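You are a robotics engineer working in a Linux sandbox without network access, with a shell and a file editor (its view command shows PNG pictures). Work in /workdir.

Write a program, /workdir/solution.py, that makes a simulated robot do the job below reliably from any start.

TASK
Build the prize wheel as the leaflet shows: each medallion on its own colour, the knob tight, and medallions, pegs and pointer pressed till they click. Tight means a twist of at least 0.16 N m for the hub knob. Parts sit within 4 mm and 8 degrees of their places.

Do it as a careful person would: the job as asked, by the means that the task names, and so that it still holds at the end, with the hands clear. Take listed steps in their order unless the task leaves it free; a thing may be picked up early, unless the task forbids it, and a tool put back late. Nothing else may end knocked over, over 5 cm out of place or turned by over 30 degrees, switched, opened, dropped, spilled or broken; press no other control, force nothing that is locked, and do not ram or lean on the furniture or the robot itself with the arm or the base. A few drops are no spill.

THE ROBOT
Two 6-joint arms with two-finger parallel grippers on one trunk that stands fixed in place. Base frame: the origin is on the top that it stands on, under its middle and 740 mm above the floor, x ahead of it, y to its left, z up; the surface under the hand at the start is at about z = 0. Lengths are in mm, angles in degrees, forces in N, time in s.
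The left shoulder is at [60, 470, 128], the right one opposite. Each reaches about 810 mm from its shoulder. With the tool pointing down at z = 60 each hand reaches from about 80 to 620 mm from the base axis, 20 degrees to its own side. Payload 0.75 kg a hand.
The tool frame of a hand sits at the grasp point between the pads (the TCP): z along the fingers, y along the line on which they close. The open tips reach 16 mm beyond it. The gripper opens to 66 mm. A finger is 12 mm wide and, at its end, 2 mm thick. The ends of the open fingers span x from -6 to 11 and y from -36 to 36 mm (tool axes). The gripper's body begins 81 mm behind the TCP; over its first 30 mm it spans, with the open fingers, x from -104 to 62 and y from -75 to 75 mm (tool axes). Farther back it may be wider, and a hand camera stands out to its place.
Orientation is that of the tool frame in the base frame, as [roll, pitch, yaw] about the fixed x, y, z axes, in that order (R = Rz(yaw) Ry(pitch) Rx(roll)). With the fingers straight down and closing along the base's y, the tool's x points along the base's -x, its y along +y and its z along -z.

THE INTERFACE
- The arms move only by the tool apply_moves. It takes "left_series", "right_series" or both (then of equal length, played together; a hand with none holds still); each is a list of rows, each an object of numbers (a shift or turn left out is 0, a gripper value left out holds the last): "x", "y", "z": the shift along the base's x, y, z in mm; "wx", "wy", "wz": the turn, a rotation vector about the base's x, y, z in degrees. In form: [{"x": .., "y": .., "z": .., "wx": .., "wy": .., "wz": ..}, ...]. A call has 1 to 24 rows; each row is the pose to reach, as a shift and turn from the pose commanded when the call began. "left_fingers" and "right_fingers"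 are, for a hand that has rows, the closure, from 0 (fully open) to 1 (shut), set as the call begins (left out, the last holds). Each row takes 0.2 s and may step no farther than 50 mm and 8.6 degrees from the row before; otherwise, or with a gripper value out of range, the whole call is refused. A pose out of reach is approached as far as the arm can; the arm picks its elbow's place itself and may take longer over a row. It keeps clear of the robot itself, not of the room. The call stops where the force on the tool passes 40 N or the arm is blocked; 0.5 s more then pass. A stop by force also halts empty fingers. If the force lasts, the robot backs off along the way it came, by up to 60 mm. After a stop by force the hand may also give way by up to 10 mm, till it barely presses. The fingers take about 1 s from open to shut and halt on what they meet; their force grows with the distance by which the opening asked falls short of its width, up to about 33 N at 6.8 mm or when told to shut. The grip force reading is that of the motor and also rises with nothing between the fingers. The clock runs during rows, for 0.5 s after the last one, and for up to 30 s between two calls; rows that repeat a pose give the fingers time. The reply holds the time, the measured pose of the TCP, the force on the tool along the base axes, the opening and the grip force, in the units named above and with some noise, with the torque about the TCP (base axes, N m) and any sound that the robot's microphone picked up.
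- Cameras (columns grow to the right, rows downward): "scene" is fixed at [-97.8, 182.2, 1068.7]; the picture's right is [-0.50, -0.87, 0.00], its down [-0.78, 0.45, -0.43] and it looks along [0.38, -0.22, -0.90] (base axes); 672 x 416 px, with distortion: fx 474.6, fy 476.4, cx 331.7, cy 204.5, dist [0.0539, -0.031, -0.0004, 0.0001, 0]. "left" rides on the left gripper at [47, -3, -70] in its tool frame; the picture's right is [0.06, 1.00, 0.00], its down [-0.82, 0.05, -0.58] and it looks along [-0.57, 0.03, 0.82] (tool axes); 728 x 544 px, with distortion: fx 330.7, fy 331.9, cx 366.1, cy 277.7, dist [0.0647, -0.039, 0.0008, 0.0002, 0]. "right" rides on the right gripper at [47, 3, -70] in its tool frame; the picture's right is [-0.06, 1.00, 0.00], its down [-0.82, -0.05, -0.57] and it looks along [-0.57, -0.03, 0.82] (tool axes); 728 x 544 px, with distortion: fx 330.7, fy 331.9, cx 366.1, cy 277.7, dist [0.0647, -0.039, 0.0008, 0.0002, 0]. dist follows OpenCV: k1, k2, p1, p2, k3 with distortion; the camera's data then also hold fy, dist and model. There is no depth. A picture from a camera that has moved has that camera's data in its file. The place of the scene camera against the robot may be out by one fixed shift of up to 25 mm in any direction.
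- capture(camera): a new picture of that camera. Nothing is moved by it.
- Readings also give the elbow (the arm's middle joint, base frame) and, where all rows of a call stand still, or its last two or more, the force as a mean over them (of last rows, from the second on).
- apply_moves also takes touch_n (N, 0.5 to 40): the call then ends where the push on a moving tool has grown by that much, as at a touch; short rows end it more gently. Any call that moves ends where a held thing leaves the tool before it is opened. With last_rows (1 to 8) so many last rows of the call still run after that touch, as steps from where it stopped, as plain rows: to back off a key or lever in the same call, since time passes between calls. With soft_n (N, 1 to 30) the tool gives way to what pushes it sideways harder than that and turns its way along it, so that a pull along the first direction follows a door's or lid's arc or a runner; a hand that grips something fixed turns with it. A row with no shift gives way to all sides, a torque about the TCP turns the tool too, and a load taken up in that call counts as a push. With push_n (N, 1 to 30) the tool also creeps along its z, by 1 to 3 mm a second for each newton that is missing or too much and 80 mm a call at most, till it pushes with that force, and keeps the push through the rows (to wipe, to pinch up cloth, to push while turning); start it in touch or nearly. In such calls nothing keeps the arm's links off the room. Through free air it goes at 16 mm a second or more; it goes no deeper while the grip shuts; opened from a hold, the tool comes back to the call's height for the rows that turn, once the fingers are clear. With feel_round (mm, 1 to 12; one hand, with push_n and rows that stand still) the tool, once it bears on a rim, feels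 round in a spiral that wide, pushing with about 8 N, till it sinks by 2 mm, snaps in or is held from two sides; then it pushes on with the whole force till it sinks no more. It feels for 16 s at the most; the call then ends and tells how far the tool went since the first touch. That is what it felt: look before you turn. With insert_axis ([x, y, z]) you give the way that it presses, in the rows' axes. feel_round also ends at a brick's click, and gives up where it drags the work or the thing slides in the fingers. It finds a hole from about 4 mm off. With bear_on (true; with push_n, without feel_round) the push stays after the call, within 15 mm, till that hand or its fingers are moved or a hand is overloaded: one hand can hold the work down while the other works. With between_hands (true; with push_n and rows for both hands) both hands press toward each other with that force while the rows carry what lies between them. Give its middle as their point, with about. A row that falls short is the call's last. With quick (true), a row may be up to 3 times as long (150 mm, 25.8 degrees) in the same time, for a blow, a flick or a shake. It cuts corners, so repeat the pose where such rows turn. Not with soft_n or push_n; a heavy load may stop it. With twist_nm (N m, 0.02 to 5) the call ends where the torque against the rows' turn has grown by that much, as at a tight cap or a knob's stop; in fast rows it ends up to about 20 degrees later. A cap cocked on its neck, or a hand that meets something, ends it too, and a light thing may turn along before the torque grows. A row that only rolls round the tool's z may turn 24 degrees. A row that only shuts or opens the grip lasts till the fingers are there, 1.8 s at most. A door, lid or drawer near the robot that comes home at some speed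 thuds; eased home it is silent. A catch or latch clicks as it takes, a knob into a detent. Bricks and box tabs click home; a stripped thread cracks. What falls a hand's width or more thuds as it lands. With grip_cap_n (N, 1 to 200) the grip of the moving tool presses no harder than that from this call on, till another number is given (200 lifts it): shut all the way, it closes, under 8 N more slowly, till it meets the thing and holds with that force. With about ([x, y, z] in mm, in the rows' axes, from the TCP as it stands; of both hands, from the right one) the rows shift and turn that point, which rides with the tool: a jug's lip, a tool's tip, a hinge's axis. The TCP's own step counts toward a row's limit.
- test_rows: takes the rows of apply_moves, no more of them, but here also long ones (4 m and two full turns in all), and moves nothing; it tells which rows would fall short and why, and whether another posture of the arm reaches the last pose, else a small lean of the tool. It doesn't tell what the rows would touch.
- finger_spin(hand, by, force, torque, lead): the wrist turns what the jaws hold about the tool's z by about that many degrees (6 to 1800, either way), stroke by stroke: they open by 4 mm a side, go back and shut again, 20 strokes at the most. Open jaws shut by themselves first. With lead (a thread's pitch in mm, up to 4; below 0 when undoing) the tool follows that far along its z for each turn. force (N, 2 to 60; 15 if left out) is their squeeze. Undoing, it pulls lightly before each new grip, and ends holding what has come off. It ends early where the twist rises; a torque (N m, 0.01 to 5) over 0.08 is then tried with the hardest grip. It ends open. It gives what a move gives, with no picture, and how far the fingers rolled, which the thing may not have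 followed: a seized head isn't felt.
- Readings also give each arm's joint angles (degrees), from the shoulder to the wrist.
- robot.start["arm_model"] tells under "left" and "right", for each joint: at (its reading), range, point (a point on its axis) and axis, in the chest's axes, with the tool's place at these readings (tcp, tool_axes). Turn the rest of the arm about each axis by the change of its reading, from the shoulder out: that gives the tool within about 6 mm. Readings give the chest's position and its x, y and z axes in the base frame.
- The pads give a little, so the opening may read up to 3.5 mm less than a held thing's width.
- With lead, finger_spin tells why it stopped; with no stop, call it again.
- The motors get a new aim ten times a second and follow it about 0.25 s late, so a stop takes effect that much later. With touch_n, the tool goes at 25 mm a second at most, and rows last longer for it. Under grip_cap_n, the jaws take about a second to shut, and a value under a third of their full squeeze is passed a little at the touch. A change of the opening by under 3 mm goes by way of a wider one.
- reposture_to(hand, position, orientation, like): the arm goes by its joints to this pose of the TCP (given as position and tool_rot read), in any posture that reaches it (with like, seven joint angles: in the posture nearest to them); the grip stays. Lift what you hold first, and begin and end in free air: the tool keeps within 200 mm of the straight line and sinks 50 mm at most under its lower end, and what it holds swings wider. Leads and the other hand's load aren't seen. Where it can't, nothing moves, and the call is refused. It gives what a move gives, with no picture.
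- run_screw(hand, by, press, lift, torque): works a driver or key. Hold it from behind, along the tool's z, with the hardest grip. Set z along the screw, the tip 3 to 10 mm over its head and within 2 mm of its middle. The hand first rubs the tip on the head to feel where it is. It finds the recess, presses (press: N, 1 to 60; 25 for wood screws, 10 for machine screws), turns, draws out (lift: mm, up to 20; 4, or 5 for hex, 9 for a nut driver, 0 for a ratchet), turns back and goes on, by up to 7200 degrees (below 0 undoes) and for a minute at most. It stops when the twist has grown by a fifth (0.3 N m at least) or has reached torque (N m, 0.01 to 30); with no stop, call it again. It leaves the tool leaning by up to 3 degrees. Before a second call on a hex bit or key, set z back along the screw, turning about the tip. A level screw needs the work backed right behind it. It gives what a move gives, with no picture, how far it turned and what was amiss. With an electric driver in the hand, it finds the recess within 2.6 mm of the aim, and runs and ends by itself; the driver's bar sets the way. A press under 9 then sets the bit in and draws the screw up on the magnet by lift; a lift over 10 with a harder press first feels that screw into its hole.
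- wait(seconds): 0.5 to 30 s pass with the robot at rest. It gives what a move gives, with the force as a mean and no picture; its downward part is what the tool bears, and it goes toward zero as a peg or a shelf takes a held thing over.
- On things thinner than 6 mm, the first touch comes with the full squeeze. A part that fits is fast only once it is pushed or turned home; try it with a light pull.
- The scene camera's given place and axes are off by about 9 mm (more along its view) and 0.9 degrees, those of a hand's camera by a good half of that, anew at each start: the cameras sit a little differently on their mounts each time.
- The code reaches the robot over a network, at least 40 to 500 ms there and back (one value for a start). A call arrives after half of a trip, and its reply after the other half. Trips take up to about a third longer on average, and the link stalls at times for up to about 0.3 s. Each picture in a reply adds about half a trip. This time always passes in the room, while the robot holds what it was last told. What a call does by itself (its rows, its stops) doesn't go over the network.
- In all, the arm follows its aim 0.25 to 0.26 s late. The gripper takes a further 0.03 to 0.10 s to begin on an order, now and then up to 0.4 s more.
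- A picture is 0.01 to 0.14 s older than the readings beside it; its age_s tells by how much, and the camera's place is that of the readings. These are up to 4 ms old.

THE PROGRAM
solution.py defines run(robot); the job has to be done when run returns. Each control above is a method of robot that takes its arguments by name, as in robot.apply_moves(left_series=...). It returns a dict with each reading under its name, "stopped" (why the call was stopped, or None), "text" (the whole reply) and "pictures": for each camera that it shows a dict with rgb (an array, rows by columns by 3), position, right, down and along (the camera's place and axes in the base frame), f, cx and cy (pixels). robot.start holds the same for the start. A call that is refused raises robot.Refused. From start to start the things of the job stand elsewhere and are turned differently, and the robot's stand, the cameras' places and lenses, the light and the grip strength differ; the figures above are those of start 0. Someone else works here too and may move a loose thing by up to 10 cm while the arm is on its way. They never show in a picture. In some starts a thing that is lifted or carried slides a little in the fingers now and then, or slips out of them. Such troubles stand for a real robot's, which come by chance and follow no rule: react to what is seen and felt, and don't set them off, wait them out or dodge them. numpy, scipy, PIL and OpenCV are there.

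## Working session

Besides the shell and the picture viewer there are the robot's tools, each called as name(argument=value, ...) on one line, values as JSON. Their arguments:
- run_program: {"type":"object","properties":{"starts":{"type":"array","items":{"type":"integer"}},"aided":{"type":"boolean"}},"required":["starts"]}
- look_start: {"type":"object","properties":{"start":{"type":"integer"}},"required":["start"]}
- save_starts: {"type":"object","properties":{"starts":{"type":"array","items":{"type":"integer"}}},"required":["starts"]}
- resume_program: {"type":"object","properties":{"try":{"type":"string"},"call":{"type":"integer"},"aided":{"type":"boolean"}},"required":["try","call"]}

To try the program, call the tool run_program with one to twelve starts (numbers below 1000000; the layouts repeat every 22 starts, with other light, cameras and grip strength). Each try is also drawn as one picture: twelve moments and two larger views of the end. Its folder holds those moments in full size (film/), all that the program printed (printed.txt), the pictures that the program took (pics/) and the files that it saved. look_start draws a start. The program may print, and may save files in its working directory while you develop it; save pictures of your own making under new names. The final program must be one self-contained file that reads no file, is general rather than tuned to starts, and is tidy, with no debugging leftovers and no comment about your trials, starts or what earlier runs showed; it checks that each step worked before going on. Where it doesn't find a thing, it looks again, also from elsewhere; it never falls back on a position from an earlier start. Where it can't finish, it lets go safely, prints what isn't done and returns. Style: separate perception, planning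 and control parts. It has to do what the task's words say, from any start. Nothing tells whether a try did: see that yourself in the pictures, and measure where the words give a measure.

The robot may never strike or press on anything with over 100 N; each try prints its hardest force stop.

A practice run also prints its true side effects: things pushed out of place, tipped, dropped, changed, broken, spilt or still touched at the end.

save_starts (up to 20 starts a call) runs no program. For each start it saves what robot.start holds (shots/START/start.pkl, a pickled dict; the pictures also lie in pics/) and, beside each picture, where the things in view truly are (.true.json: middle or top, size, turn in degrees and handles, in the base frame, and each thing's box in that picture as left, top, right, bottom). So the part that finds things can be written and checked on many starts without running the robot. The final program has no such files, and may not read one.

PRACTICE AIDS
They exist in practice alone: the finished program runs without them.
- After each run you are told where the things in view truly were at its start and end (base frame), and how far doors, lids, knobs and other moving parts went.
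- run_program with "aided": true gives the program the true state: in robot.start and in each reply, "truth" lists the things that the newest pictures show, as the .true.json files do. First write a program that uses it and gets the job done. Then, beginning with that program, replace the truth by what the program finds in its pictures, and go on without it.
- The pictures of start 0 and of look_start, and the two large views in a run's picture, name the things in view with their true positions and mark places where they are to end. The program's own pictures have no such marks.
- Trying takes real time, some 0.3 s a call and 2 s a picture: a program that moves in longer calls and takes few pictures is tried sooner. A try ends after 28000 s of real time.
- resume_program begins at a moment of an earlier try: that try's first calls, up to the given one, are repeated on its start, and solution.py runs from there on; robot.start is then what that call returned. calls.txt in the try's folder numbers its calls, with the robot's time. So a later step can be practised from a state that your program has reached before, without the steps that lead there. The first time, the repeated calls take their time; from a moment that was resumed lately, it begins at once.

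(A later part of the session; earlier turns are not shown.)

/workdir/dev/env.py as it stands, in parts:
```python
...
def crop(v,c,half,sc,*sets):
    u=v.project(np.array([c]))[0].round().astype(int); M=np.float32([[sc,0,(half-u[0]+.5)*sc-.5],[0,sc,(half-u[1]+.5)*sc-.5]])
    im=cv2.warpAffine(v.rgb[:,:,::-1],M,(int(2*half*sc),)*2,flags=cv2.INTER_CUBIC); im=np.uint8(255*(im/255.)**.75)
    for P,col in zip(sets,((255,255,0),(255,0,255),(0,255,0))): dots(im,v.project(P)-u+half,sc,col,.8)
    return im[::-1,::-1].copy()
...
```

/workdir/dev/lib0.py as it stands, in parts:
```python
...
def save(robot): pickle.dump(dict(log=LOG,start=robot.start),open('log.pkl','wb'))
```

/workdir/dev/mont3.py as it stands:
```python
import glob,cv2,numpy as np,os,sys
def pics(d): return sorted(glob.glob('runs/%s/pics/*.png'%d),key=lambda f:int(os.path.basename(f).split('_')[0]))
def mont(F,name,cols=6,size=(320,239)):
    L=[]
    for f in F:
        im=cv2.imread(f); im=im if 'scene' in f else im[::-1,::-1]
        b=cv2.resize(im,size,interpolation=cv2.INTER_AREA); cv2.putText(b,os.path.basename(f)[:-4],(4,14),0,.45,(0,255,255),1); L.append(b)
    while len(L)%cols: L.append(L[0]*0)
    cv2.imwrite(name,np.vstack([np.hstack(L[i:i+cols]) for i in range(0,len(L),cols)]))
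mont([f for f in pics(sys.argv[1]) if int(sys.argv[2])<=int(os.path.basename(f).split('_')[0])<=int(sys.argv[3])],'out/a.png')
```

run_program(starts=[4410,4411,4412,4413,4414,4415,4416,4417,4418,4419,4420,4421])

```text
start 4410: the program ran to its end; ended at 1840 s after 863 calls; force stops 0; side effects: none; picture: runs/064_start4410/film.png
truly, at the start (base frame, mm): wheel base middle [358.0, 40.0, 45.0], turned -90.0 degrees; nylon bearing middle [533.0, -263.0, 6.0], turned 130.0 degrees; prize wheel middle [376.0, 340.0, 20.0], turned -59.0 degrees; long spacer middle [341.0, -301.0, 33.0], turned -177.0 degrees; red medallion middle [191.0, -375.0, 11.0], turned 89.0 degrees; yellow medallion middle [198.0, -217.0, 11.0], turned 89.0 degrees; green medallion middle [358.0, -473.0, 11.0], turned 57.0 degrees; blue medallion middle [385.0, -231.0, 15.0], turned 75.0 degrees; white medallion middle [207.0, -83.0, 11.0], turned -76.0 degrees; hub knob middle [327.0, -386.0, 13.0], turned 164.0 degrees; black medallion middle [502.0, -120.0, 11.0], turned -93.0 degrees; brass peg middle [222.0, -291.0, 6.0], turned 90.0 degrees; brass peg middle [504.0, -15.0, 15.0], turned -125.0 degrees; brass peg middle [303.0, -284.0, 19.0], turned 100.0 degrees; brass peg middle [504.0, -405.0, 15.0], turned 84.0 degrees; brass peg middle [226.0, -452.0, 15.0], turned 49.0 degrees
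truly, at the end (base frame, mm): wheel base middle [359.0, 40.0, 45.0], turned -90.0 degrees; prize wheel middle [359.0, 60.0, 50.0], turned -87.0 degrees; long spacer middle [358.0, -63.0, 51.0], turned -148.0 degrees; red medallion middle [362.0, 5.0, 53.0], turned 17.0 degrees; yellow medallion middle [408.0, 35.0, 53.0], turned 138.0 degrees; green medallion middle [405.0, 90.0, 53.0], turned -90.0 degrees; blue medallion middle [355.0, 115.0, 53.0], turned -42.0 degrees; white medallion middle [310.0, 84.0, 53.0], turned -59.0 degrees; hub knob middle [359.0, 60.0, 76.0], turned 85.0 degrees; black medallion middle [313.0, 29.0, 53.0], turned -75.0 degrees; brass peg middle [277.0, 55.0, 58.0], turned -3.0 degrees; brass peg middle [440.0, 64.0, 59.0], turned 46.0 degrees; brass peg middle [313.0, 128.0, 58.0], turned -83.0 degrees; brass peg middle [404.0, -9.0, 58.0], turned -64.0 degrees; brass peg middle [322.0, -13.0, 59.0], turned 125.0 degrees; brass peg middle [395.0, 133.0, 59.0], turned 140.0 degrees
the knob is twisted tight with 0.54 N m
the pointer is 0.3 degrees off its place
the prize wheel is built

start 4411: the program ran to its end; ended at 1502 s after 806 calls; force stops 0; side effects: none; picture: runs/064_start4411/film.png
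truly, at the start (base frame, mm): wheel base middle [310.0, 89.0, 45.0], turned -89.0 degrees; nylon bearing middle [364.0, -202.0, 10.0], turned -172.0 degrees; prize wheel middle [309.0, 407.0, 20.0], turned -82.0 degrees; long spacer middle [264.0, -135.0, 33.0], turned 42.0 degrees; red medallion middle [196.0, -393.0, 11.0], turned 77.0 degrees; yellow medallion middle [148.0, -164.0, 11.0], turned 159.0 degrees; green medallion middle [475.0, -317.0, 11.0], turned -69.0 degrees; blue medallion middle [132.0, -80.0, 11.0], turned 137.0 degrees; white medallion middle [115.0, -298.0, 11.0], turned 50.0 degrees; hub knob middle [280.0, -231.0, 13.0], turned 177.0 degrees; black medallion middle [460.0, 82.0, 11.0], turned -177.0 degrees; brass peg middle [267.0, -193.0, 19.0], turned 2.0 degrees; brass peg middle [479.0, -191.0, 15.0], turned 102.0 degrees; brass peg middle [107.0, -139.0, 15.0], turned -100.0 degrees; brass peg middle [103.0, -254.0, 15.0], turned 159.0 degrees; brass peg middle [70.0, -248.0, 15.0], turned -151.0 degrees
truly, at the end (base frame, mm): wheel base middle [310.0, 89.0, 45.0], turned -89.0 degrees; prize wheel middle [310.0, 109.0, 50.0], turned -89.0 degrees; long spacer middle [311.0, -13.0, 51.0], turned 44.0 degrees; red medallion middle [310.0, 54.0, 53.0], turned -88.0 degrees; yellow medallion middle [358.0, 82.0, 53.0], turned 160.0 degrees; green medallion middle [357.0, 137.0, 53.0], turned 128.0 degrees; blue medallion middle [309.0, 164.0, 53.0], turned -149.0 degrees; white medallion middle [262.0, 135.0, 53.0], turned -16.0 degrees; hub knob middle [309.0, 109.0, 76.0], turned 95.0 degrees; black medallion middle [262.0, 80.0, 53.0], turned -169.0 degrees; brass peg middle [352.0, 38.0, 58.0], turned 32.0 degrees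; brass peg middle [228.0, 108.0, 58.0], turned 167.0 degrees; brass peg middle [270.0, 38.0, 58.0], turned -99.0 degrees; brass peg middle [349.0, 179.0, 58.0], turned -81.0 degrees; brass peg middle [268.0, 179.0, 58.0], turned -2.0 degrees; brass peg middle [391.0, 110.0, 58.0], turned -168.0 degrees
the knob is twisted tight with 0.29 N m
setback: the black medallion is not where it was seen
the pointer is 0.1 degrees off its place
the prize wheel is built

start 4412: the program ran to its end; ended at 1690 s after 865 calls; force stops 0; side effects: none; picture: runs/064_start4412/film.png
truly, at the start (base frame, mm): wheel base middle [358.0, 40.0, 45.0], turned -90.0 degrees; nylon bearing middle [273.0, -453.0, 6.0], turned 45.0 degrees; prize wheel middle [370.0, 302.0, 20.0], turned -69.0 degrees; long spacer middle [466.0, -193.0, 33.0], turned 176.0 degrees; red medallion middle [500.0, -48.0, 11.0], turned -116.0 degrees; yellow medallion middle [134.0, -310.0, 11.0], turned -140.0 degrees; green medallion middle [217.0, -157.0, 11.0], turned -42.0 degrees; blue medallion middle [503.0, -139.0, 11.0], turned 118.0 degrees; white medallion middle [505.0, 42.0, 11.0], turned 167.0 degrees; hub knob middle [453.0, -456.0, 9.0], turned 52.0 degrees; black medallion middle [421.0, -294.0, 15.0], turned -172.0 degrees; brass peg middle [326.0, -138.0, 19.0], turned 71.0 degrees; brass peg middle [425.0, -178.0, 19.0], turned 45.0 degrees; brass peg middle [524.0, -237.0, 15.0], turned -166.0 degrees; brass peg middle [159.0, -98.0, 15.0], turned 65.0 degrees; brass peg middle [431.0, -235.0, 19.0], turned 90.0 degrees
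truly, at the end (base frame, mm): wheel base middle [358.0, 40.0, 45.0], turned -90.0 degrees; prize wheel middle [358.0, 59.0, 50.0], turned -91.0 degrees; long spacer middle [358.0, -62.0, 51.0], turned -154.0 degrees; red medallion middle [357.0, 4.0, 53.0], turned -87.0 degrees; yellow medallion middle [405.0, 31.0, 53.0], turned 54.0 degrees; green medallion middle [406.0, 86.0, 53.0], turned 155.0 degrees; blue medallion middle [358.0, 114.0, 53.0], turned -3.0 degrees; white medallion middle [311.0, 87.0, 53.0], turned 166.0 degrees; hub knob middle [358.0, 60.0, 76.0], turned 59.0 degrees; black medallion middle [310.0, 32.0, 53.0], turned -172.0 degrees; brass peg middle [398.0, -12.0, 58.0], turned 179.0 degrees; brass peg middle [439.0, 59.0, 58.0], turned 165.0 degrees; brass peg middle [399.0, 130.0, 58.0], turned -62.0 degrees; brass peg middle [276.0, 60.0, 58.0], turned -148.0 degrees; brass peg middle [316.0, -11.0, 58.0], turned -148.0 degrees; brass peg middle [318.0, 131.0, 58.0], turned 144.0 degrees
the knob is twisted tight with 0.53 N m
the pointer is 0.3 degrees off its place
the prize wheel is built

start 4413: the program ran to its end; ended at 1577 s after 851 calls; force stops 0; side effects: none; picture: runs/064_start4413/film.png
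truly, at the start (base frame, mm): wheel base middle [258.0, 90.0, 45.0], turned -90.0 degrees; nylon bearing middle [31.0, -233.0, 6.0], turned 132.0 degrees; prize wheel middle [255.0, 389.0, 20.0], turned -80.0 degrees; long spacer middle [397.0, 150.0, 29.0], turned -8.0 degrees; red medallion middle [234.0, -431.0, 11.0], turned -96.0 degrees; yellow medallion middle [353.0, -129.0, 15.0], turned 178.0 degrees; green medallion middle [417.0, -389.0, 11.0], turned 164.0 degrees; blue medallion middle [409.0, -4.0, 11.0], turned -113.0 degrees; white medallion middle [201.0, -325.0, 15.0], turned -127.0 degrees; hub knob middle [297.0, -307.0, 13.0], turned 9.0 degrees; black medallion middle [399.0, 65.0, 11.0], turned 83.0 degrees; brass peg middle [125.0, -183.0, 15.0], turned 86.0 degrees; brass peg middle [178.0, -80.0, 19.0], turned -179.0 degrees; brass peg middle [88.0, -60.0, 15.0], turned -56.0 degrees; brass peg middle [289.0, -221.0, 19.0], turned -59.0 degrees; brass peg middle [416.0, -430.0, 15.0], turned -73.0 degrees
truly, at the end (base frame, mm): wheel base middle [258.0, 90.0, 45.0], turned -90.0 degrees; prize wheel middle [259.0, 110.0, 50.0], turned -89.0 degrees; long spacer middle [258.0, -12.0, 51.0], turned -38.0 degrees; red medallion middle [260.0, 55.0, 53.0], turned -51.0 degrees; yellow medallion middle [307.0, 83.0, 53.0], turned -120.0 degrees; green medallion middle [306.0, 138.0, 53.0], turned -14.0 degrees; blue medallion middle [258.0, 165.0, 53.0], turned -155.0 degrees; white medallion middle [210.0, 136.0, 53.0], turned 159.0 degrees; hub knob middle [258.0, 110.0, 76.0], turned -34.0 degrees; black medallion middle [212.0, 81.0, 53.0], turned 115.0 degrees; brass peg middle [340.0, 111.0, 58.0], turned -135.0 degrees; brass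 peg middle [298.0, 182.0, 58.0], turned -28.0 degrees; brass peg middle [216.0, 180.0, 58.0], turned -165.0 degrees; brass peg middle [301.0, 40.0, 58.0], turned 125.0 degrees; brass peg middle [219.0, 38.0, 58.0], turned -88.0 degrees; brass peg middle [177.0, 108.0, 58.0], turned -100.0 degrees
the knob is twisted tight with 0.35 N m
setback: the blue medallion is not where it was seen
setback: the peg does not go in
the pointer is 0.2 degrees off its place
the prize wheel is built

start 4414: the program ran to its end; ended at 1492 s after 780 calls; force stops 0; side effects: none; picture: runs/064_start4414/film.png
truly, at the start (base frame, mm): wheel base middle [358.0, 40.0, 45.0], turned -90.0 degrees; nylon bearing middle [517.0, -359.0, 6.0], turned -107.0 degrees; prize wheel middle [354.0, 347.0, 20.0], turned -89.0 degrees; long spacer middle [425.0, -473.0, 29.0], turned 89.0 degrees; red medallion middle [386.0, -180.0, 15.0], turned -145.0 degrees; yellow medallion middle [204.0, -152.0, 11.0], turned -138.0 degrees; green medallion middle [390.0, -243.0, 15.0], turned -157.0 degrees; blue medallion middle [511.0, -266.0, 11.0], turned -100.0 degrees; white medallion middle [149.0, -351.0, 11.0], turned 7.0 degrees; hub knob middle [507.0, -490.0, 9.0], turned -72.0 degrees; black medallion middle [307.0, -311.0, 15.0], turned 66.0 degrees; brass peg middle [241.0, -270.0, 15.0], turned -37.0 degrees; brass peg middle [294.0, -459.0, 15.0], turned -177.0 degrees; brass peg middle [208.0, -100.0, 15.0], turned 36.0 degrees; brass peg middle [201.0, -259.0, 15.0], turned -32.0 degrees; brass peg middle [432.0, -107.0, 15.0], turned -38.0 degrees
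truly, at the end (base frame, mm): wheel base middle [358.0, 40.0, 45.0], turned -90.0 degrees; prize wheel middle [358.0, 60.0, 50.0], turned -90.0 degrees; long spacer middle [358.0, -63.0, 51.0], turned 150.0 degrees; red medallion middle [359.0, 5.0, 53.0], turned -100.0 degrees; yellow medallion middle [406.0, 32.0, 53.0], turned -107.0 degrees; green medallion middle [406.0, 87.0, 53.0], turned 23.0 degrees; blue medallion middle [358.0, 115.0, 53.0], turned 82.0 degrees; white medallion middle [311.0, 87.0, 53.0], turned -158.0 degrees; hub knob middle [358.0, 60.0, 76.0], turned -64.0 degrees; black medallion middle [311.0, 32.0, 53.0], turned 66.0 degrees; brass peg middle [400.0, -11.0, 58.0], turned -10.0 degrees; brass peg middle [440.0, 60.0, 58.0], turned 66.0 degrees; brass peg middle [318.0, -11.0, 59.0], turned -9.0 degrees; brass peg middle [318.0, 131.0, 58.0], turned -33.0 degrees; brass peg middle [277.0, 60.0, 58.0], turned -96.0 degrees; brass peg middle [399.0, 130.0, 58.0], turned -80.0 degrees
the knob is twisted tight with 0.51 N m
the pointer is 0.4 degrees off its place
the prize wheel is built

start 4415: the program ran to its end; ended at 1952 s after 1050 calls; force stops 0; side effects: none; picture: runs/064_start4415/film.png
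truly, at the start (base frame, mm): wheel base middle [308.0, 90.0, 45.0], turned -90.0 degrees; nylon bearing middle [467.0, -214.0, 6.0], turned -139.0 degrees; prize wheel middle [346.0, 390.0, 20.0], turned -74.0 degrees; long spacer middle [387.0, -201.0, 33.0], turned -120.0 degrees; red medallion middle [210.0, -371.0, 11.0], turned 139.0 degrees; yellow medallion middle [155.0, -139.0, 11.0], turned -130.0 degrees; green medallion middle [482.0, -296.0, 11.0], turned -168.0 degrees; blue medallion middle [384.0, -151.0, 15.0], turned -1.0 degrees; white medallion middle [282.0, -325.0, 15.0], turned -177.0 degrees; hub knob middle [75.0, -199.0, 9.0], turned -32.0 degrees; black medallion middle [127.0, -331.0, 11.0], turned 69.0 degrees; brass peg middle [392.0, -233.0, 19.0], turned -12.0 degrees; brass peg middle [219.0, -55.0, 15.0], turned -176.0 degrees; brass peg middle [122.0, -201.0, 15.0], turned 18.0 degrees; brass peg middle [404.0, -276.0, 10.0], turned -90.0 degrees; brass peg middle [328.0, -431.0, 15.0], turned -42.0 degrees
truly, at the end (base frame, mm): wheel base middle [308.0, 90.0, 45.0], turned -90.0 degrees; prize wheel middle [309.0, 110.0, 50.0], turned -90.0 degrees; long spacer middle [308.0, -12.0, 51.0], turned -107.0 degrees; red medallion middle [309.0, 55.0, 53.0], turned -56.0 degrees; yellow medallion middle [356.0, 82.0, 53.0], turned -101.0 degrees; green medallion middle [356.0, 137.0, 53.0], turned 26.0 degrees; blue medallion middle [309.0, 165.0, 53.0], turned 119.0 degrees; white medallion middle [261.0, 137.0, 53.0], turned 122.0 degrees; hub knob middle [308.0, 110.0, 76.0], turned -161.0 degrees; black medallion middle [261.0, 82.0, 53.0], turned 115.0 degrees; brass peg middle [349.0, 39.0, 58.0], turned -17.0 degrees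; brass peg middle [268.0, 39.0, 58.0], turned -130.0 degrees; brass peg middle [390.0, 110.0, 58.0], turned 43.0 degrees; brass peg middle [350.0, 180.0, 59.0], turned -155.0 degrees; brass peg middle [268.0, 181.0, 58.0], turned -149.0 degrees; brass peg middle [227.0, 110.0, 58.0], turned 88.0 degrees
the knob is twisted tight with 0.42 N m
setback: the green medallion is not where it was seen
setback: the peg does not go in
the pointer is 0.4 degrees off its place
the prize wheel is built

start 4416: the program ran to its end; ended at 1786 s after 844 calls; force stops 0; side effects: none; picture: runs/064_start4416/film.png
truly, at the start (base frame, mm): wheel base middle [308.0, 88.0, 45.0], turned -89.0 degrees; nylon bearing middle [208.0, -393.0, 6.0], turned 113.0 degrees; prize wheel middle [308.0, 388.0, 20.0], turned -84.0 degrees; long spacer middle [137.0, -254.0, 29.0], turned -46.0 degrees; red medallion middle [113.0, -304.0, 11.0], turned -3.0 degrees; yellow medallion middle [271.0, -105.0, 15.0], turned -27.0 degrees; green medallion middle [77.0, -215.0, 11.0], turned 175.0 degrees; blue medallion middle [142.0, -103.0, 11.0], turned 90.0 degrees; white medallion middle [465.0, -146.0, 11.0], turned 52.0 degrees; hub knob middle [324.0, -208.0, 13.0], turned 171.0 degrees; black medallion middle [462.0, -248.0, 11.0], turned -41.0 degrees; brass peg middle [171.0, -107.0, 6.0], turned 89.0 degrees; brass peg middle [272.0, -429.0, 15.0], turned -76.0 degrees; brass peg middle [356.0, -259.0, 19.0], turned 126.0 degrees; brass peg middle [439.0, -36.0, 15.0], turned 36.0 degrees; brass peg middle [440.0, -310.0, 15.0], turned 116.0 degrees
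truly, at the end (base frame, mm): wheel base middle [308.0, 88.0, 45.0], turned -89.0 degrees; prize wheel middle [309.0, 108.0, 50.0], turned -88.0 degrees; long spacer middle [309.0, -15.0, 51.0], turned -60.0 degrees; red medallion middle [310.0, 53.0, 53.0], turned -106.0 degrees; yellow medallion middle [357.0, 81.0, 53.0], turned 5.0 degrees; green medallion middle [356.0, 136.0, 53.0], turned -64.0 degrees; blue medallion middle [307.0, 163.0, 53.0], turned -148.0 degrees; white medallion middle [260.0, 134.0, 53.0], turned -21.0 degrees; hub knob middle [308.0, 108.0, 76.0], turned 122.0 degrees; black medallion middle [262.0, 79.0, 53.0], turned -102.0 degrees; brass peg middle [348.0, 179.0, 58.0], turned 67.0 degrees; brass peg middle [266.0, 177.0, 59.0], turned -148.0 degrees; brass peg middle [391.0, 110.0, 58.0], turned -175.0 degrees; brass peg middle [352.0, 38.0, 58.0], turned 110.0 degrees; brass peg middle [227.0, 106.0, 58.0], turned -154.0 degrees; brass peg middle [270.0, 36.0, 59.0], turned 177.0 degrees
the knob is twisted tight with 0.41 N m
the pointer is 0.2 degrees off its place
the prize wheel is built

start 4417: the program ran to its end; ended at 1474 s after 785 calls; force stops 0; side effects: none; picture: runs/064_start4417/film.png
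truly, at the start (base frame, mm): wheel base middle [358.0, 40.0, 45.0], turned -90.0 degrees; nylon bearing middle [506.0, -298.0, 6.0], turned -10.0 degrees; prize wheel middle [394.0, 309.0, 20.0], turned -75.0 degrees; long spacer middle [502.0, -417.0, 29.0], turned 66.0 degrees; red medallion middle [307.0, -271.0, 15.0], turned 38.0 degrees; yellow medallion middle [187.0, -270.0, 11.0], turned -111.0 degrees; green medallion middle [516.0, -138.0, 11.0], turned -52.0 degrees; blue medallion middle [266.0, -219.0, 15.0], turned -113.0 degrees; white medallion middle [179.0, -93.0, 11.0], turned 10.0 degrees; hub knob middle [380.0, -494.0, 9.0], turned 133.0 degrees; black medallion middle [339.0, -347.0, 15.0], turned 50.0 degrees; brass peg middle [445.0, -106.0, 15.0], turned 100.0 degrees; brass peg middle [202.0, -152.0, 15.0], turned 63.0 degrees; brass peg middle [208.0, -428.0, 15.0], turned -8.0 degrees; brass peg middle [300.0, -353.0, 19.0], turned -68.0 degrees; brass peg middle [515.0, -55.0, 15.0], turned 62.0 degrees
truly, at the end (base frame, mm): wheel base middle [358.0, 40.0, 45.0], turned -90.0 degrees; prize wheel middle [358.0, 60.0, 50.0], turned -92.0 degrees; long spacer middle [358.0, -62.0, 51.0], turned 127.0 degrees; red medallion middle [356.0, 5.0, 53.0], turned 81.0 degrees; yellow medallion middle [404.0, 31.0, 53.0], turned 22.0 degrees; green medallion middle [406.0, 86.0, 53.0], turned 126.0 degrees; blue medallion middle [360.0, 115.0, 53.0], turned 64.0 degrees; white medallion middle [311.0, 89.0, 53.0], turned 38.0 degrees; hub knob middle [358.0, 60.0, 76.0], turned 136.0 degrees; black medallion middle [309.0, 34.0, 53.0], turned 123.0 degrees; brass peg middle [396.0, -12.0, 58.0], turned 99.0 degrees; brass peg middle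 [440.0, 57.0, 58.0], turned 89.0 degrees; brass peg middle [319.0, 132.0, 58.0], turned -13.0 degrees; brass peg middle [276.0, 63.0, 58.0], turned 22.0 degrees; brass peg middle [314.0, -9.0, 58.0], turned 120.0 degrees; brass peg middle [401.0, 129.0, 58.0], turned -30.0 degrees
the knob is twisted tight with 0.52 N m
the pointer is 0.4 degrees off its place
the prize wheel is built

start 4418: the program ran to its end; ended at 2037 s after 943 calls; force stops 0; side effects: none; picture: runs/064_start4418/film.png
truly, at the start (base frame, mm): wheel base middle [308.0, 90.0, 45.0], turned -90.0 degrees; nylon bearing middle [301.0, -273.0, 10.0], turned 53.0 degrees; prize wheel middle [331.0, 365.0, 20.0], turned -66.0 degrees; long spacer middle [173.0, -139.0, 29.0], turned -33.0 degrees; red medallion middle [352.0, -406.0, 11.0], turned 117.0 degrees; yellow medallion middle [128.0, -178.0, 11.0], turned 172.0 degrees; green medallion middle [465.0, -142.0, 11.0], turned 152.0 degrees; blue medallion middle [165.0, -30.0, 11.0], turned -9.0 degrees; white medallion middle [381.0, -275.0, 15.0], turned 83.0 degrees; hub knob middle [480.0, -245.0, 9.0], turned 128.0 degrees; black medallion middle [171.0, -258.0, 11.0], turned -67.0 degrees; brass peg middle [328.0, -88.0, 10.0], turned 0.0 degrees; brass peg middle [380.0, -211.0, 19.0], turned 111.0 degrees; brass peg middle [259.0, -50.0, 8.0], turned 118.0 degrees; brass peg middle [441.0, -1.0, 15.0], turned 82.0 degrees; brass peg middle [257.0, -338.0, 19.0], turned 30.0 degrees
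truly, at the end (base frame, mm): wheel base middle [308.0, 90.0, 45.0], turned -90.0 degrees; prize wheel middle [309.0, 110.0, 50.0], turned -90.0 degrees; long spacer middle [308.0, -12.0, 51.0], turned -48.0 degrees; red medallion middle [309.0, 55.0, 53.0], turned -169.0 degrees; yellow medallion middle [356.0, 82.0, 53.0], turned -38.0 degrees; green medallion middle [356.0, 137.0, 53.0], turned -44.0 degrees; blue medallion middle [309.0, 165.0, 53.0], turned 19.0 degrees; white medallion middle [261.0, 137.0, 53.0], turned 23.0 degrees; hub knob middle [308.0, 110.0, 76.0], turned 82.0 degrees; black medallion middle [261.0, 82.0, 53.0], turned -154.0 degrees; brass peg middle [350.0, 180.0, 59.0], turned -67.0 degrees; brass peg middle [390.0, 110.0, 58.0], turned 152.0 degrees; brass peg middle [268.0, 181.0, 58.0], turned -173.0 degrees; brass peg middle [268.0, 39.0, 58.0], turned 144.0 degrees; brass peg middle [227.0, 110.0, 58.0], turned 89.0 degrees; brass peg middle [349.0, 39.0, 58.0], turned -32.0 degrees
setback: the bearing is not where it was seen
the knob is twisted tight with 0.45 N m
setback: the peg lies otherwise than it seemed to
setback: the peg lies otherwise than it seemed to
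setback: the peg lies otherwise than it seemed to
setback: the peg lies otherwise than it seemed to
setback: the peg lies otherwise than it seemed to
setback: the peg lies otherwise than it seemed to
the pointer is 0.7 degrees off its place
the prize wheel is built

start 4419: the program ran to its end; ended at 1707 s after 784 calls; force stops 0; side effects: none; picture: runs/064_start4419/film.png
truly, at the start (base frame, mm): wheel base middle [371.0, 99.0, 45.0], turned -90.0 degrees; nylon bearing middle [290.0, -387.0, 6.0], turned -116.0 degrees; prize wheel middle [365.0, 381.0, 20.0], turned -55.0 degrees; long spacer middle [179.0, -158.0, 29.0], turned 100.0 degrees; red medallion middle [347.0, -166.0, 15.0], turned 107.0 degrees; yellow medallion middle [161.0, -299.0, 11.0], turned -146.0 degrees; green medallion middle [450.0, -195.0, 15.0], turned -91.0 degrees; blue medallion middle [333.0, -88.0, 15.0], turned -47.0 degrees; white medallion middle [445.0, -147.0, 15.0], turned 132.0 degrees; hub knob middle [382.0, -429.0, 9.0], turned 161.0 degrees; black medallion middle [233.0, -235.0, 11.0], turned 132.0 degrees; brass peg middle [220.0, 5.0, 15.0], turned -105.0 degrees; brass peg middle [129.0, -228.0, 15.0], turned -122.0 degrees; brass peg middle [180.0, -202.0, 15.0], turned 129.0 degrees; brass peg middle [441.0, -392.0, 15.0], turned -103.0 degrees; brass peg middle [511.0, -180.0, 15.0], turned 137.0 degrees
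truly, at the end (base frame, mm): wheel base middle [371.0, 99.0, 45.0], turned -90.0 degrees; prize wheel middle [372.0, 119.0, 50.0], turned -90.0 degrees; long spacer middle [371.0, -3.0, 51.0], turned 81.0 degrees; red medallion middle [372.0, 64.0, 53.0], turned 121.0 degrees; yellow medallion middle [420.0, 92.0, 53.0], turned -27.0 degrees; green medallion middle [419.0, 147.0, 53.0], turned 88.0 degrees; blue medallion middle [371.0, 174.0, 53.0], turned -33.0 degrees; white medallion middle [324.0, 146.0, 53.0], turned 57.0 degrees; hub knob middle [371.0, 119.0, 76.0], turned -146.0 degrees; black medallion middle [325.0, 91.0, 53.0], turned 101.0 degrees; brass peg middle [454.0, 120.0, 58.0], turned 59.0 degrees; brass peg middle [290.0, 119.0, 58.0], turned 165.0 degrees; brass peg middle [331.0, 48.0, 58.0], turned 176.0 degrees; brass peg middle [331.0, 190.0, 58.0], turned -117.0 degrees; brass peg middle [412.0, 190.0, 59.0], turned -50.0 degrees; brass peg middle [414.0, 48.0, 58.0], turned -74.0 degrees
the knob is twisted tight with 0.33 N m
the pointer is 0.1 degrees off its place
the prize wheel is built

start 4420: the program ran to its end; ended at 1561 s after 826 calls; force stops 0; side effects: none; picture: runs/064_start4420/film.png
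truly, at the start (base frame, mm): wheel base middle [358.0, 90.0, 45.0], turned -90.0 degrees; nylon bearing middle [458.0, -409.0, 6.0], turned -120.0 degrees; prize wheel middle [379.0, 399.0, 20.0], turned -58.0 degrees; long spacer middle [508.0, -26.0, 29.0], turned 14.0 degrees; red medallion middle [339.0, -196.0, 15.0], turned 43.0 degrees; yellow medallion middle [502.0, 83.0, 11.0], turned 5.0 degrees; green medallion middle [316.0, -426.0, 11.0], turned 9.0 degrees; blue medallion middle [518.0, -229.0, 11.0], turned 136.0 degrees; white medallion middle [573.0, -266.0, 11.0], turned 22.0 degrees; hub knob middle [147.0, -68.0, 9.0], turned 10.0 degrees; black medallion middle [511.0, -78.0, 11.0], turned -70.0 degrees; brass peg middle [440.0, -146.0, 19.0], turned -164.0 degrees; brass peg middle [227.0, -395.0, 15.0], turned 141.0 degrees; brass peg middle [222.0, -264.0, 6.0], turned 90.0 degrees; brass peg middle [438.0, -107.0, 19.0], turned -93.0 degrees; brass peg middle [398.0, -280.0, 19.0], turned 133.0 degrees
truly, at the end (base frame, mm): wheel base middle [358.0, 90.0, 45.0], turned -90.0 degrees; prize wheel middle [358.0, 110.0, 50.0], turned -89.0 degrees; long spacer middle [358.0, -12.0, 51.0], turned 29.0 degrees; red medallion middle [360.0, 55.0, 53.0], turned 58.0 degrees; yellow medallion middle [407.0, 84.0, 53.0], turned 7.0 degrees; green medallion middle [406.0, 139.0, 53.0], turned -111.0 degrees; blue medallion middle [357.0, 165.0, 53.0], turned 17.0 degrees; white medallion middle [310.0, 137.0, 53.0], turned -84.0 degrees; hub knob middle [358.0, 110.0, 76.0], turned 32.0 degrees; black medallion middle [311.0, 82.0, 53.0], turned -56.0 degrees; brass peg middle [316.0, 180.0, 59.0], turned 63.0 degrees; brass peg middle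 [319.0, 38.0, 58.0], turned -162.0 degrees; brass peg middle [401.0, 39.0, 58.0], turned 79.0 degrees; brass peg middle [398.0, 182.0, 58.0], turned 134.0 degrees; brass peg middle [277.0, 108.0, 58.0], turned 104.0 degrees; brass peg middle [440.0, 111.0, 59.0], turned -79.0 degrees
the knob is twisted tight with 0.38 N m
the pointer is 0.4 degrees off its place
the prize wheel is built

start 4421: the program ran to its end; ended at 1486 s after 809 calls; force stops 0; side effects: none; picture: runs/064_start4421/film.png
truly, at the start (base frame, mm): wheel base middle [213.0, 81.0, 45.0], turned -89.0 degrees; nylon bearing middle [-25.0, -268.0, 6.0], turned -136.0 degrees; prize wheel middle [240.0, 354.0, 20.0], turned -74.0 degrees; long spacer middle [365.0, -35.0, 29.0], turned 92.0 degrees; red medallion middle [221.0, -230.0, 15.0], turned -99.0 degrees; yellow medallion middle [200.0, -278.0, 15.0], turned 141.0 degrees; green medallion middle [175.0, -204.0, 15.0], turned -112.0 degrees; blue medallion middle [59.0, -237.0, 11.0], turned 6.0 degrees; white medallion middle [359.0, -93.0, 11.0], turned -11.0 degrees; hub knob middle [371.0, -212.0, 9.0], turned -77.0 degrees; black medallion middle [182.0, -405.0, 11.0], turned 94.0 degrees; brass peg middle [183.0, -152.0, 19.0], turned 106.0 degrees; brass peg middle [357.0, -282.0, 15.0], turned 137.0 degrees; brass peg middle [107.0, -79.0, 19.0], turned 3.0 degrees; brass peg middle [172.0, -127.0, 19.0], turned -2.0 degrees; brass peg middle [36.0, -352.0, 15.0], turned 39.0 degrees
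truly, at the end (base frame, mm): wheel base middle [214.0, 81.0, 45.0], turned -89.0 degrees; prize wheel middle [214.0, 101.0, 50.0], turned -90.0 degrees; long spacer middle [215.0, -20.0, 51.0], turned 108.0 degrees; red medallion middle [214.0, 46.0, 53.0], turned -53.0 degrees; yellow medallion middle [261.0, 74.0, 53.0], turned -174.0 degrees; green medallion middle [261.0, 129.0, 53.0], turned -53.0 degrees; blue medallion middle [214.0, 156.0, 53.0], turned -174.0 degrees; white medallion middle [166.0, 129.0, 53.0], turned 33.0 degrees; hub knob middle [213.0, 101.0, 76.0], turned -9.0 degrees; black medallion middle [166.0, 74.0, 53.0], turned -129.0 degrees; brass peg middle [296.0, 101.0, 58.0], turned -16.0 degrees; brass peg middle [254.0, 31.0, 58.0], turned -135.0 degrees; brass peg middle [173.0, 172.0, 58.0], turned 170.0 degrees; brass peg middle [255.0, 172.0, 58.0], turned 179.0 degrees; brass peg middle [173.0, 31.0, 58.0], turned -21.0 degrees; brass peg middle [132.0, 101.0, 58.0], turned -95.0 degrees
the knob is twisted tight with 0.33 N m
the pointer is 0.3 degrees off its place
the prize wheel is built
```

```bash
cd /workdir; cat > dev/ends.py <<'E'
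from PIL import Image, ImageDraw
import glob,sys
fs=sorted(glob.glob('runs/%s_start*/film/11_*.png'%sys.argv[1]))
W,H=460,320
sheet=Image.new('RGB',(W*4,H*3))
for i,f in enumerate(fs):
    im=Image.open(f).convert('RGB').crop((70,70,530,390))
    ImageDraw.Draw(im).text((4,4),f.split('/')[1],fill=(255,255,0))
    sheet.paste(im,((i%4)*W,(i//4)*H))
sheet.save('out/ends.png')
E
python3 dev/ends.py 064; for s in 4418 4413 4415; do echo == $s; ls runs/064_start$s/pics | grep png | sort -n | awk -F_ '$1>=560' | sed 's/.png//;s/_right/r/;s/_left/l/;s/_scene/S/' | tr '\n' ' '; echo; done; python3 dev/mont3.py 064_start4418 660 880; cp out/a.png out/a1.png
```

```text
== 4418
562r 566r 572r 576r 582r 586r 594S 597r 600r 606r 609r 618S 621r 624r 630r 636r 646S 649r 652r 658r 667r 677S 680r 684r 690r 695r 705S 708r 712S 716l 720S 723r 727S 730r 734S 737r 741S 744r 748S 749S 752r 755r 758r 761r 763S 766r 770r 778r 788S 791r 795r 804r 815l 823l 825S 828r 834r 836r 842r 849r 858S 861r 864r 874r 882S 885r 890r 896r 900r 912l 919l 921S 924r 929r 931r 937r 942r 952r 954S 957r 960r 966r 972r 975r 984r 987r 990r 993r 995S 
== 4413
562l 568l 571l 580S 584l 587l 593l 598l 607S 610r 613r 619r 624r 633S 636r 640r 646r 652r 664l 673l 676S 679r 682r 688r 696r 698r 706r 709r 717r 722r 724r 737r 740r 742r 758r 764r 774S 777l 780l 786l 790l 799S 802r 805r 811r 814r 816r 827l 834l 836S 839l 842l 848l 852l 862l 864S 867r 871r 877r 882r 891r 894r 897r 900r 902S 
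== 4415
563l 572l 574S 577r 581r 587r 591r 596r 604S 607r 610r 616r 623r 626r 637l 644l 646S 649r 652r 658r 662r 668r 675S 679l 682l 688l 691l 701S 704r 710r 716r 726r 730r 740S 743r 748r 754r 764r 771r 773r 784S 787r 791r 797r 804r 811r 815r 828l 836l 838S 841r 845r 851r 855r 859r 866r 870r 872r 875r 885r 892r 896r 904r 908r 910r 925r 930r 935r 946S 950r 953r 962r 971S 974r 979r 982r 988r 996r 1001r 1013l 1021l 1025l 1032l 1034S 1037r 1041r 1047r 1051r 1060r 1062S 1065r 1069r 1075r 1079r 1088r 1097r 1100r 1103r 1106r 1108S 
```

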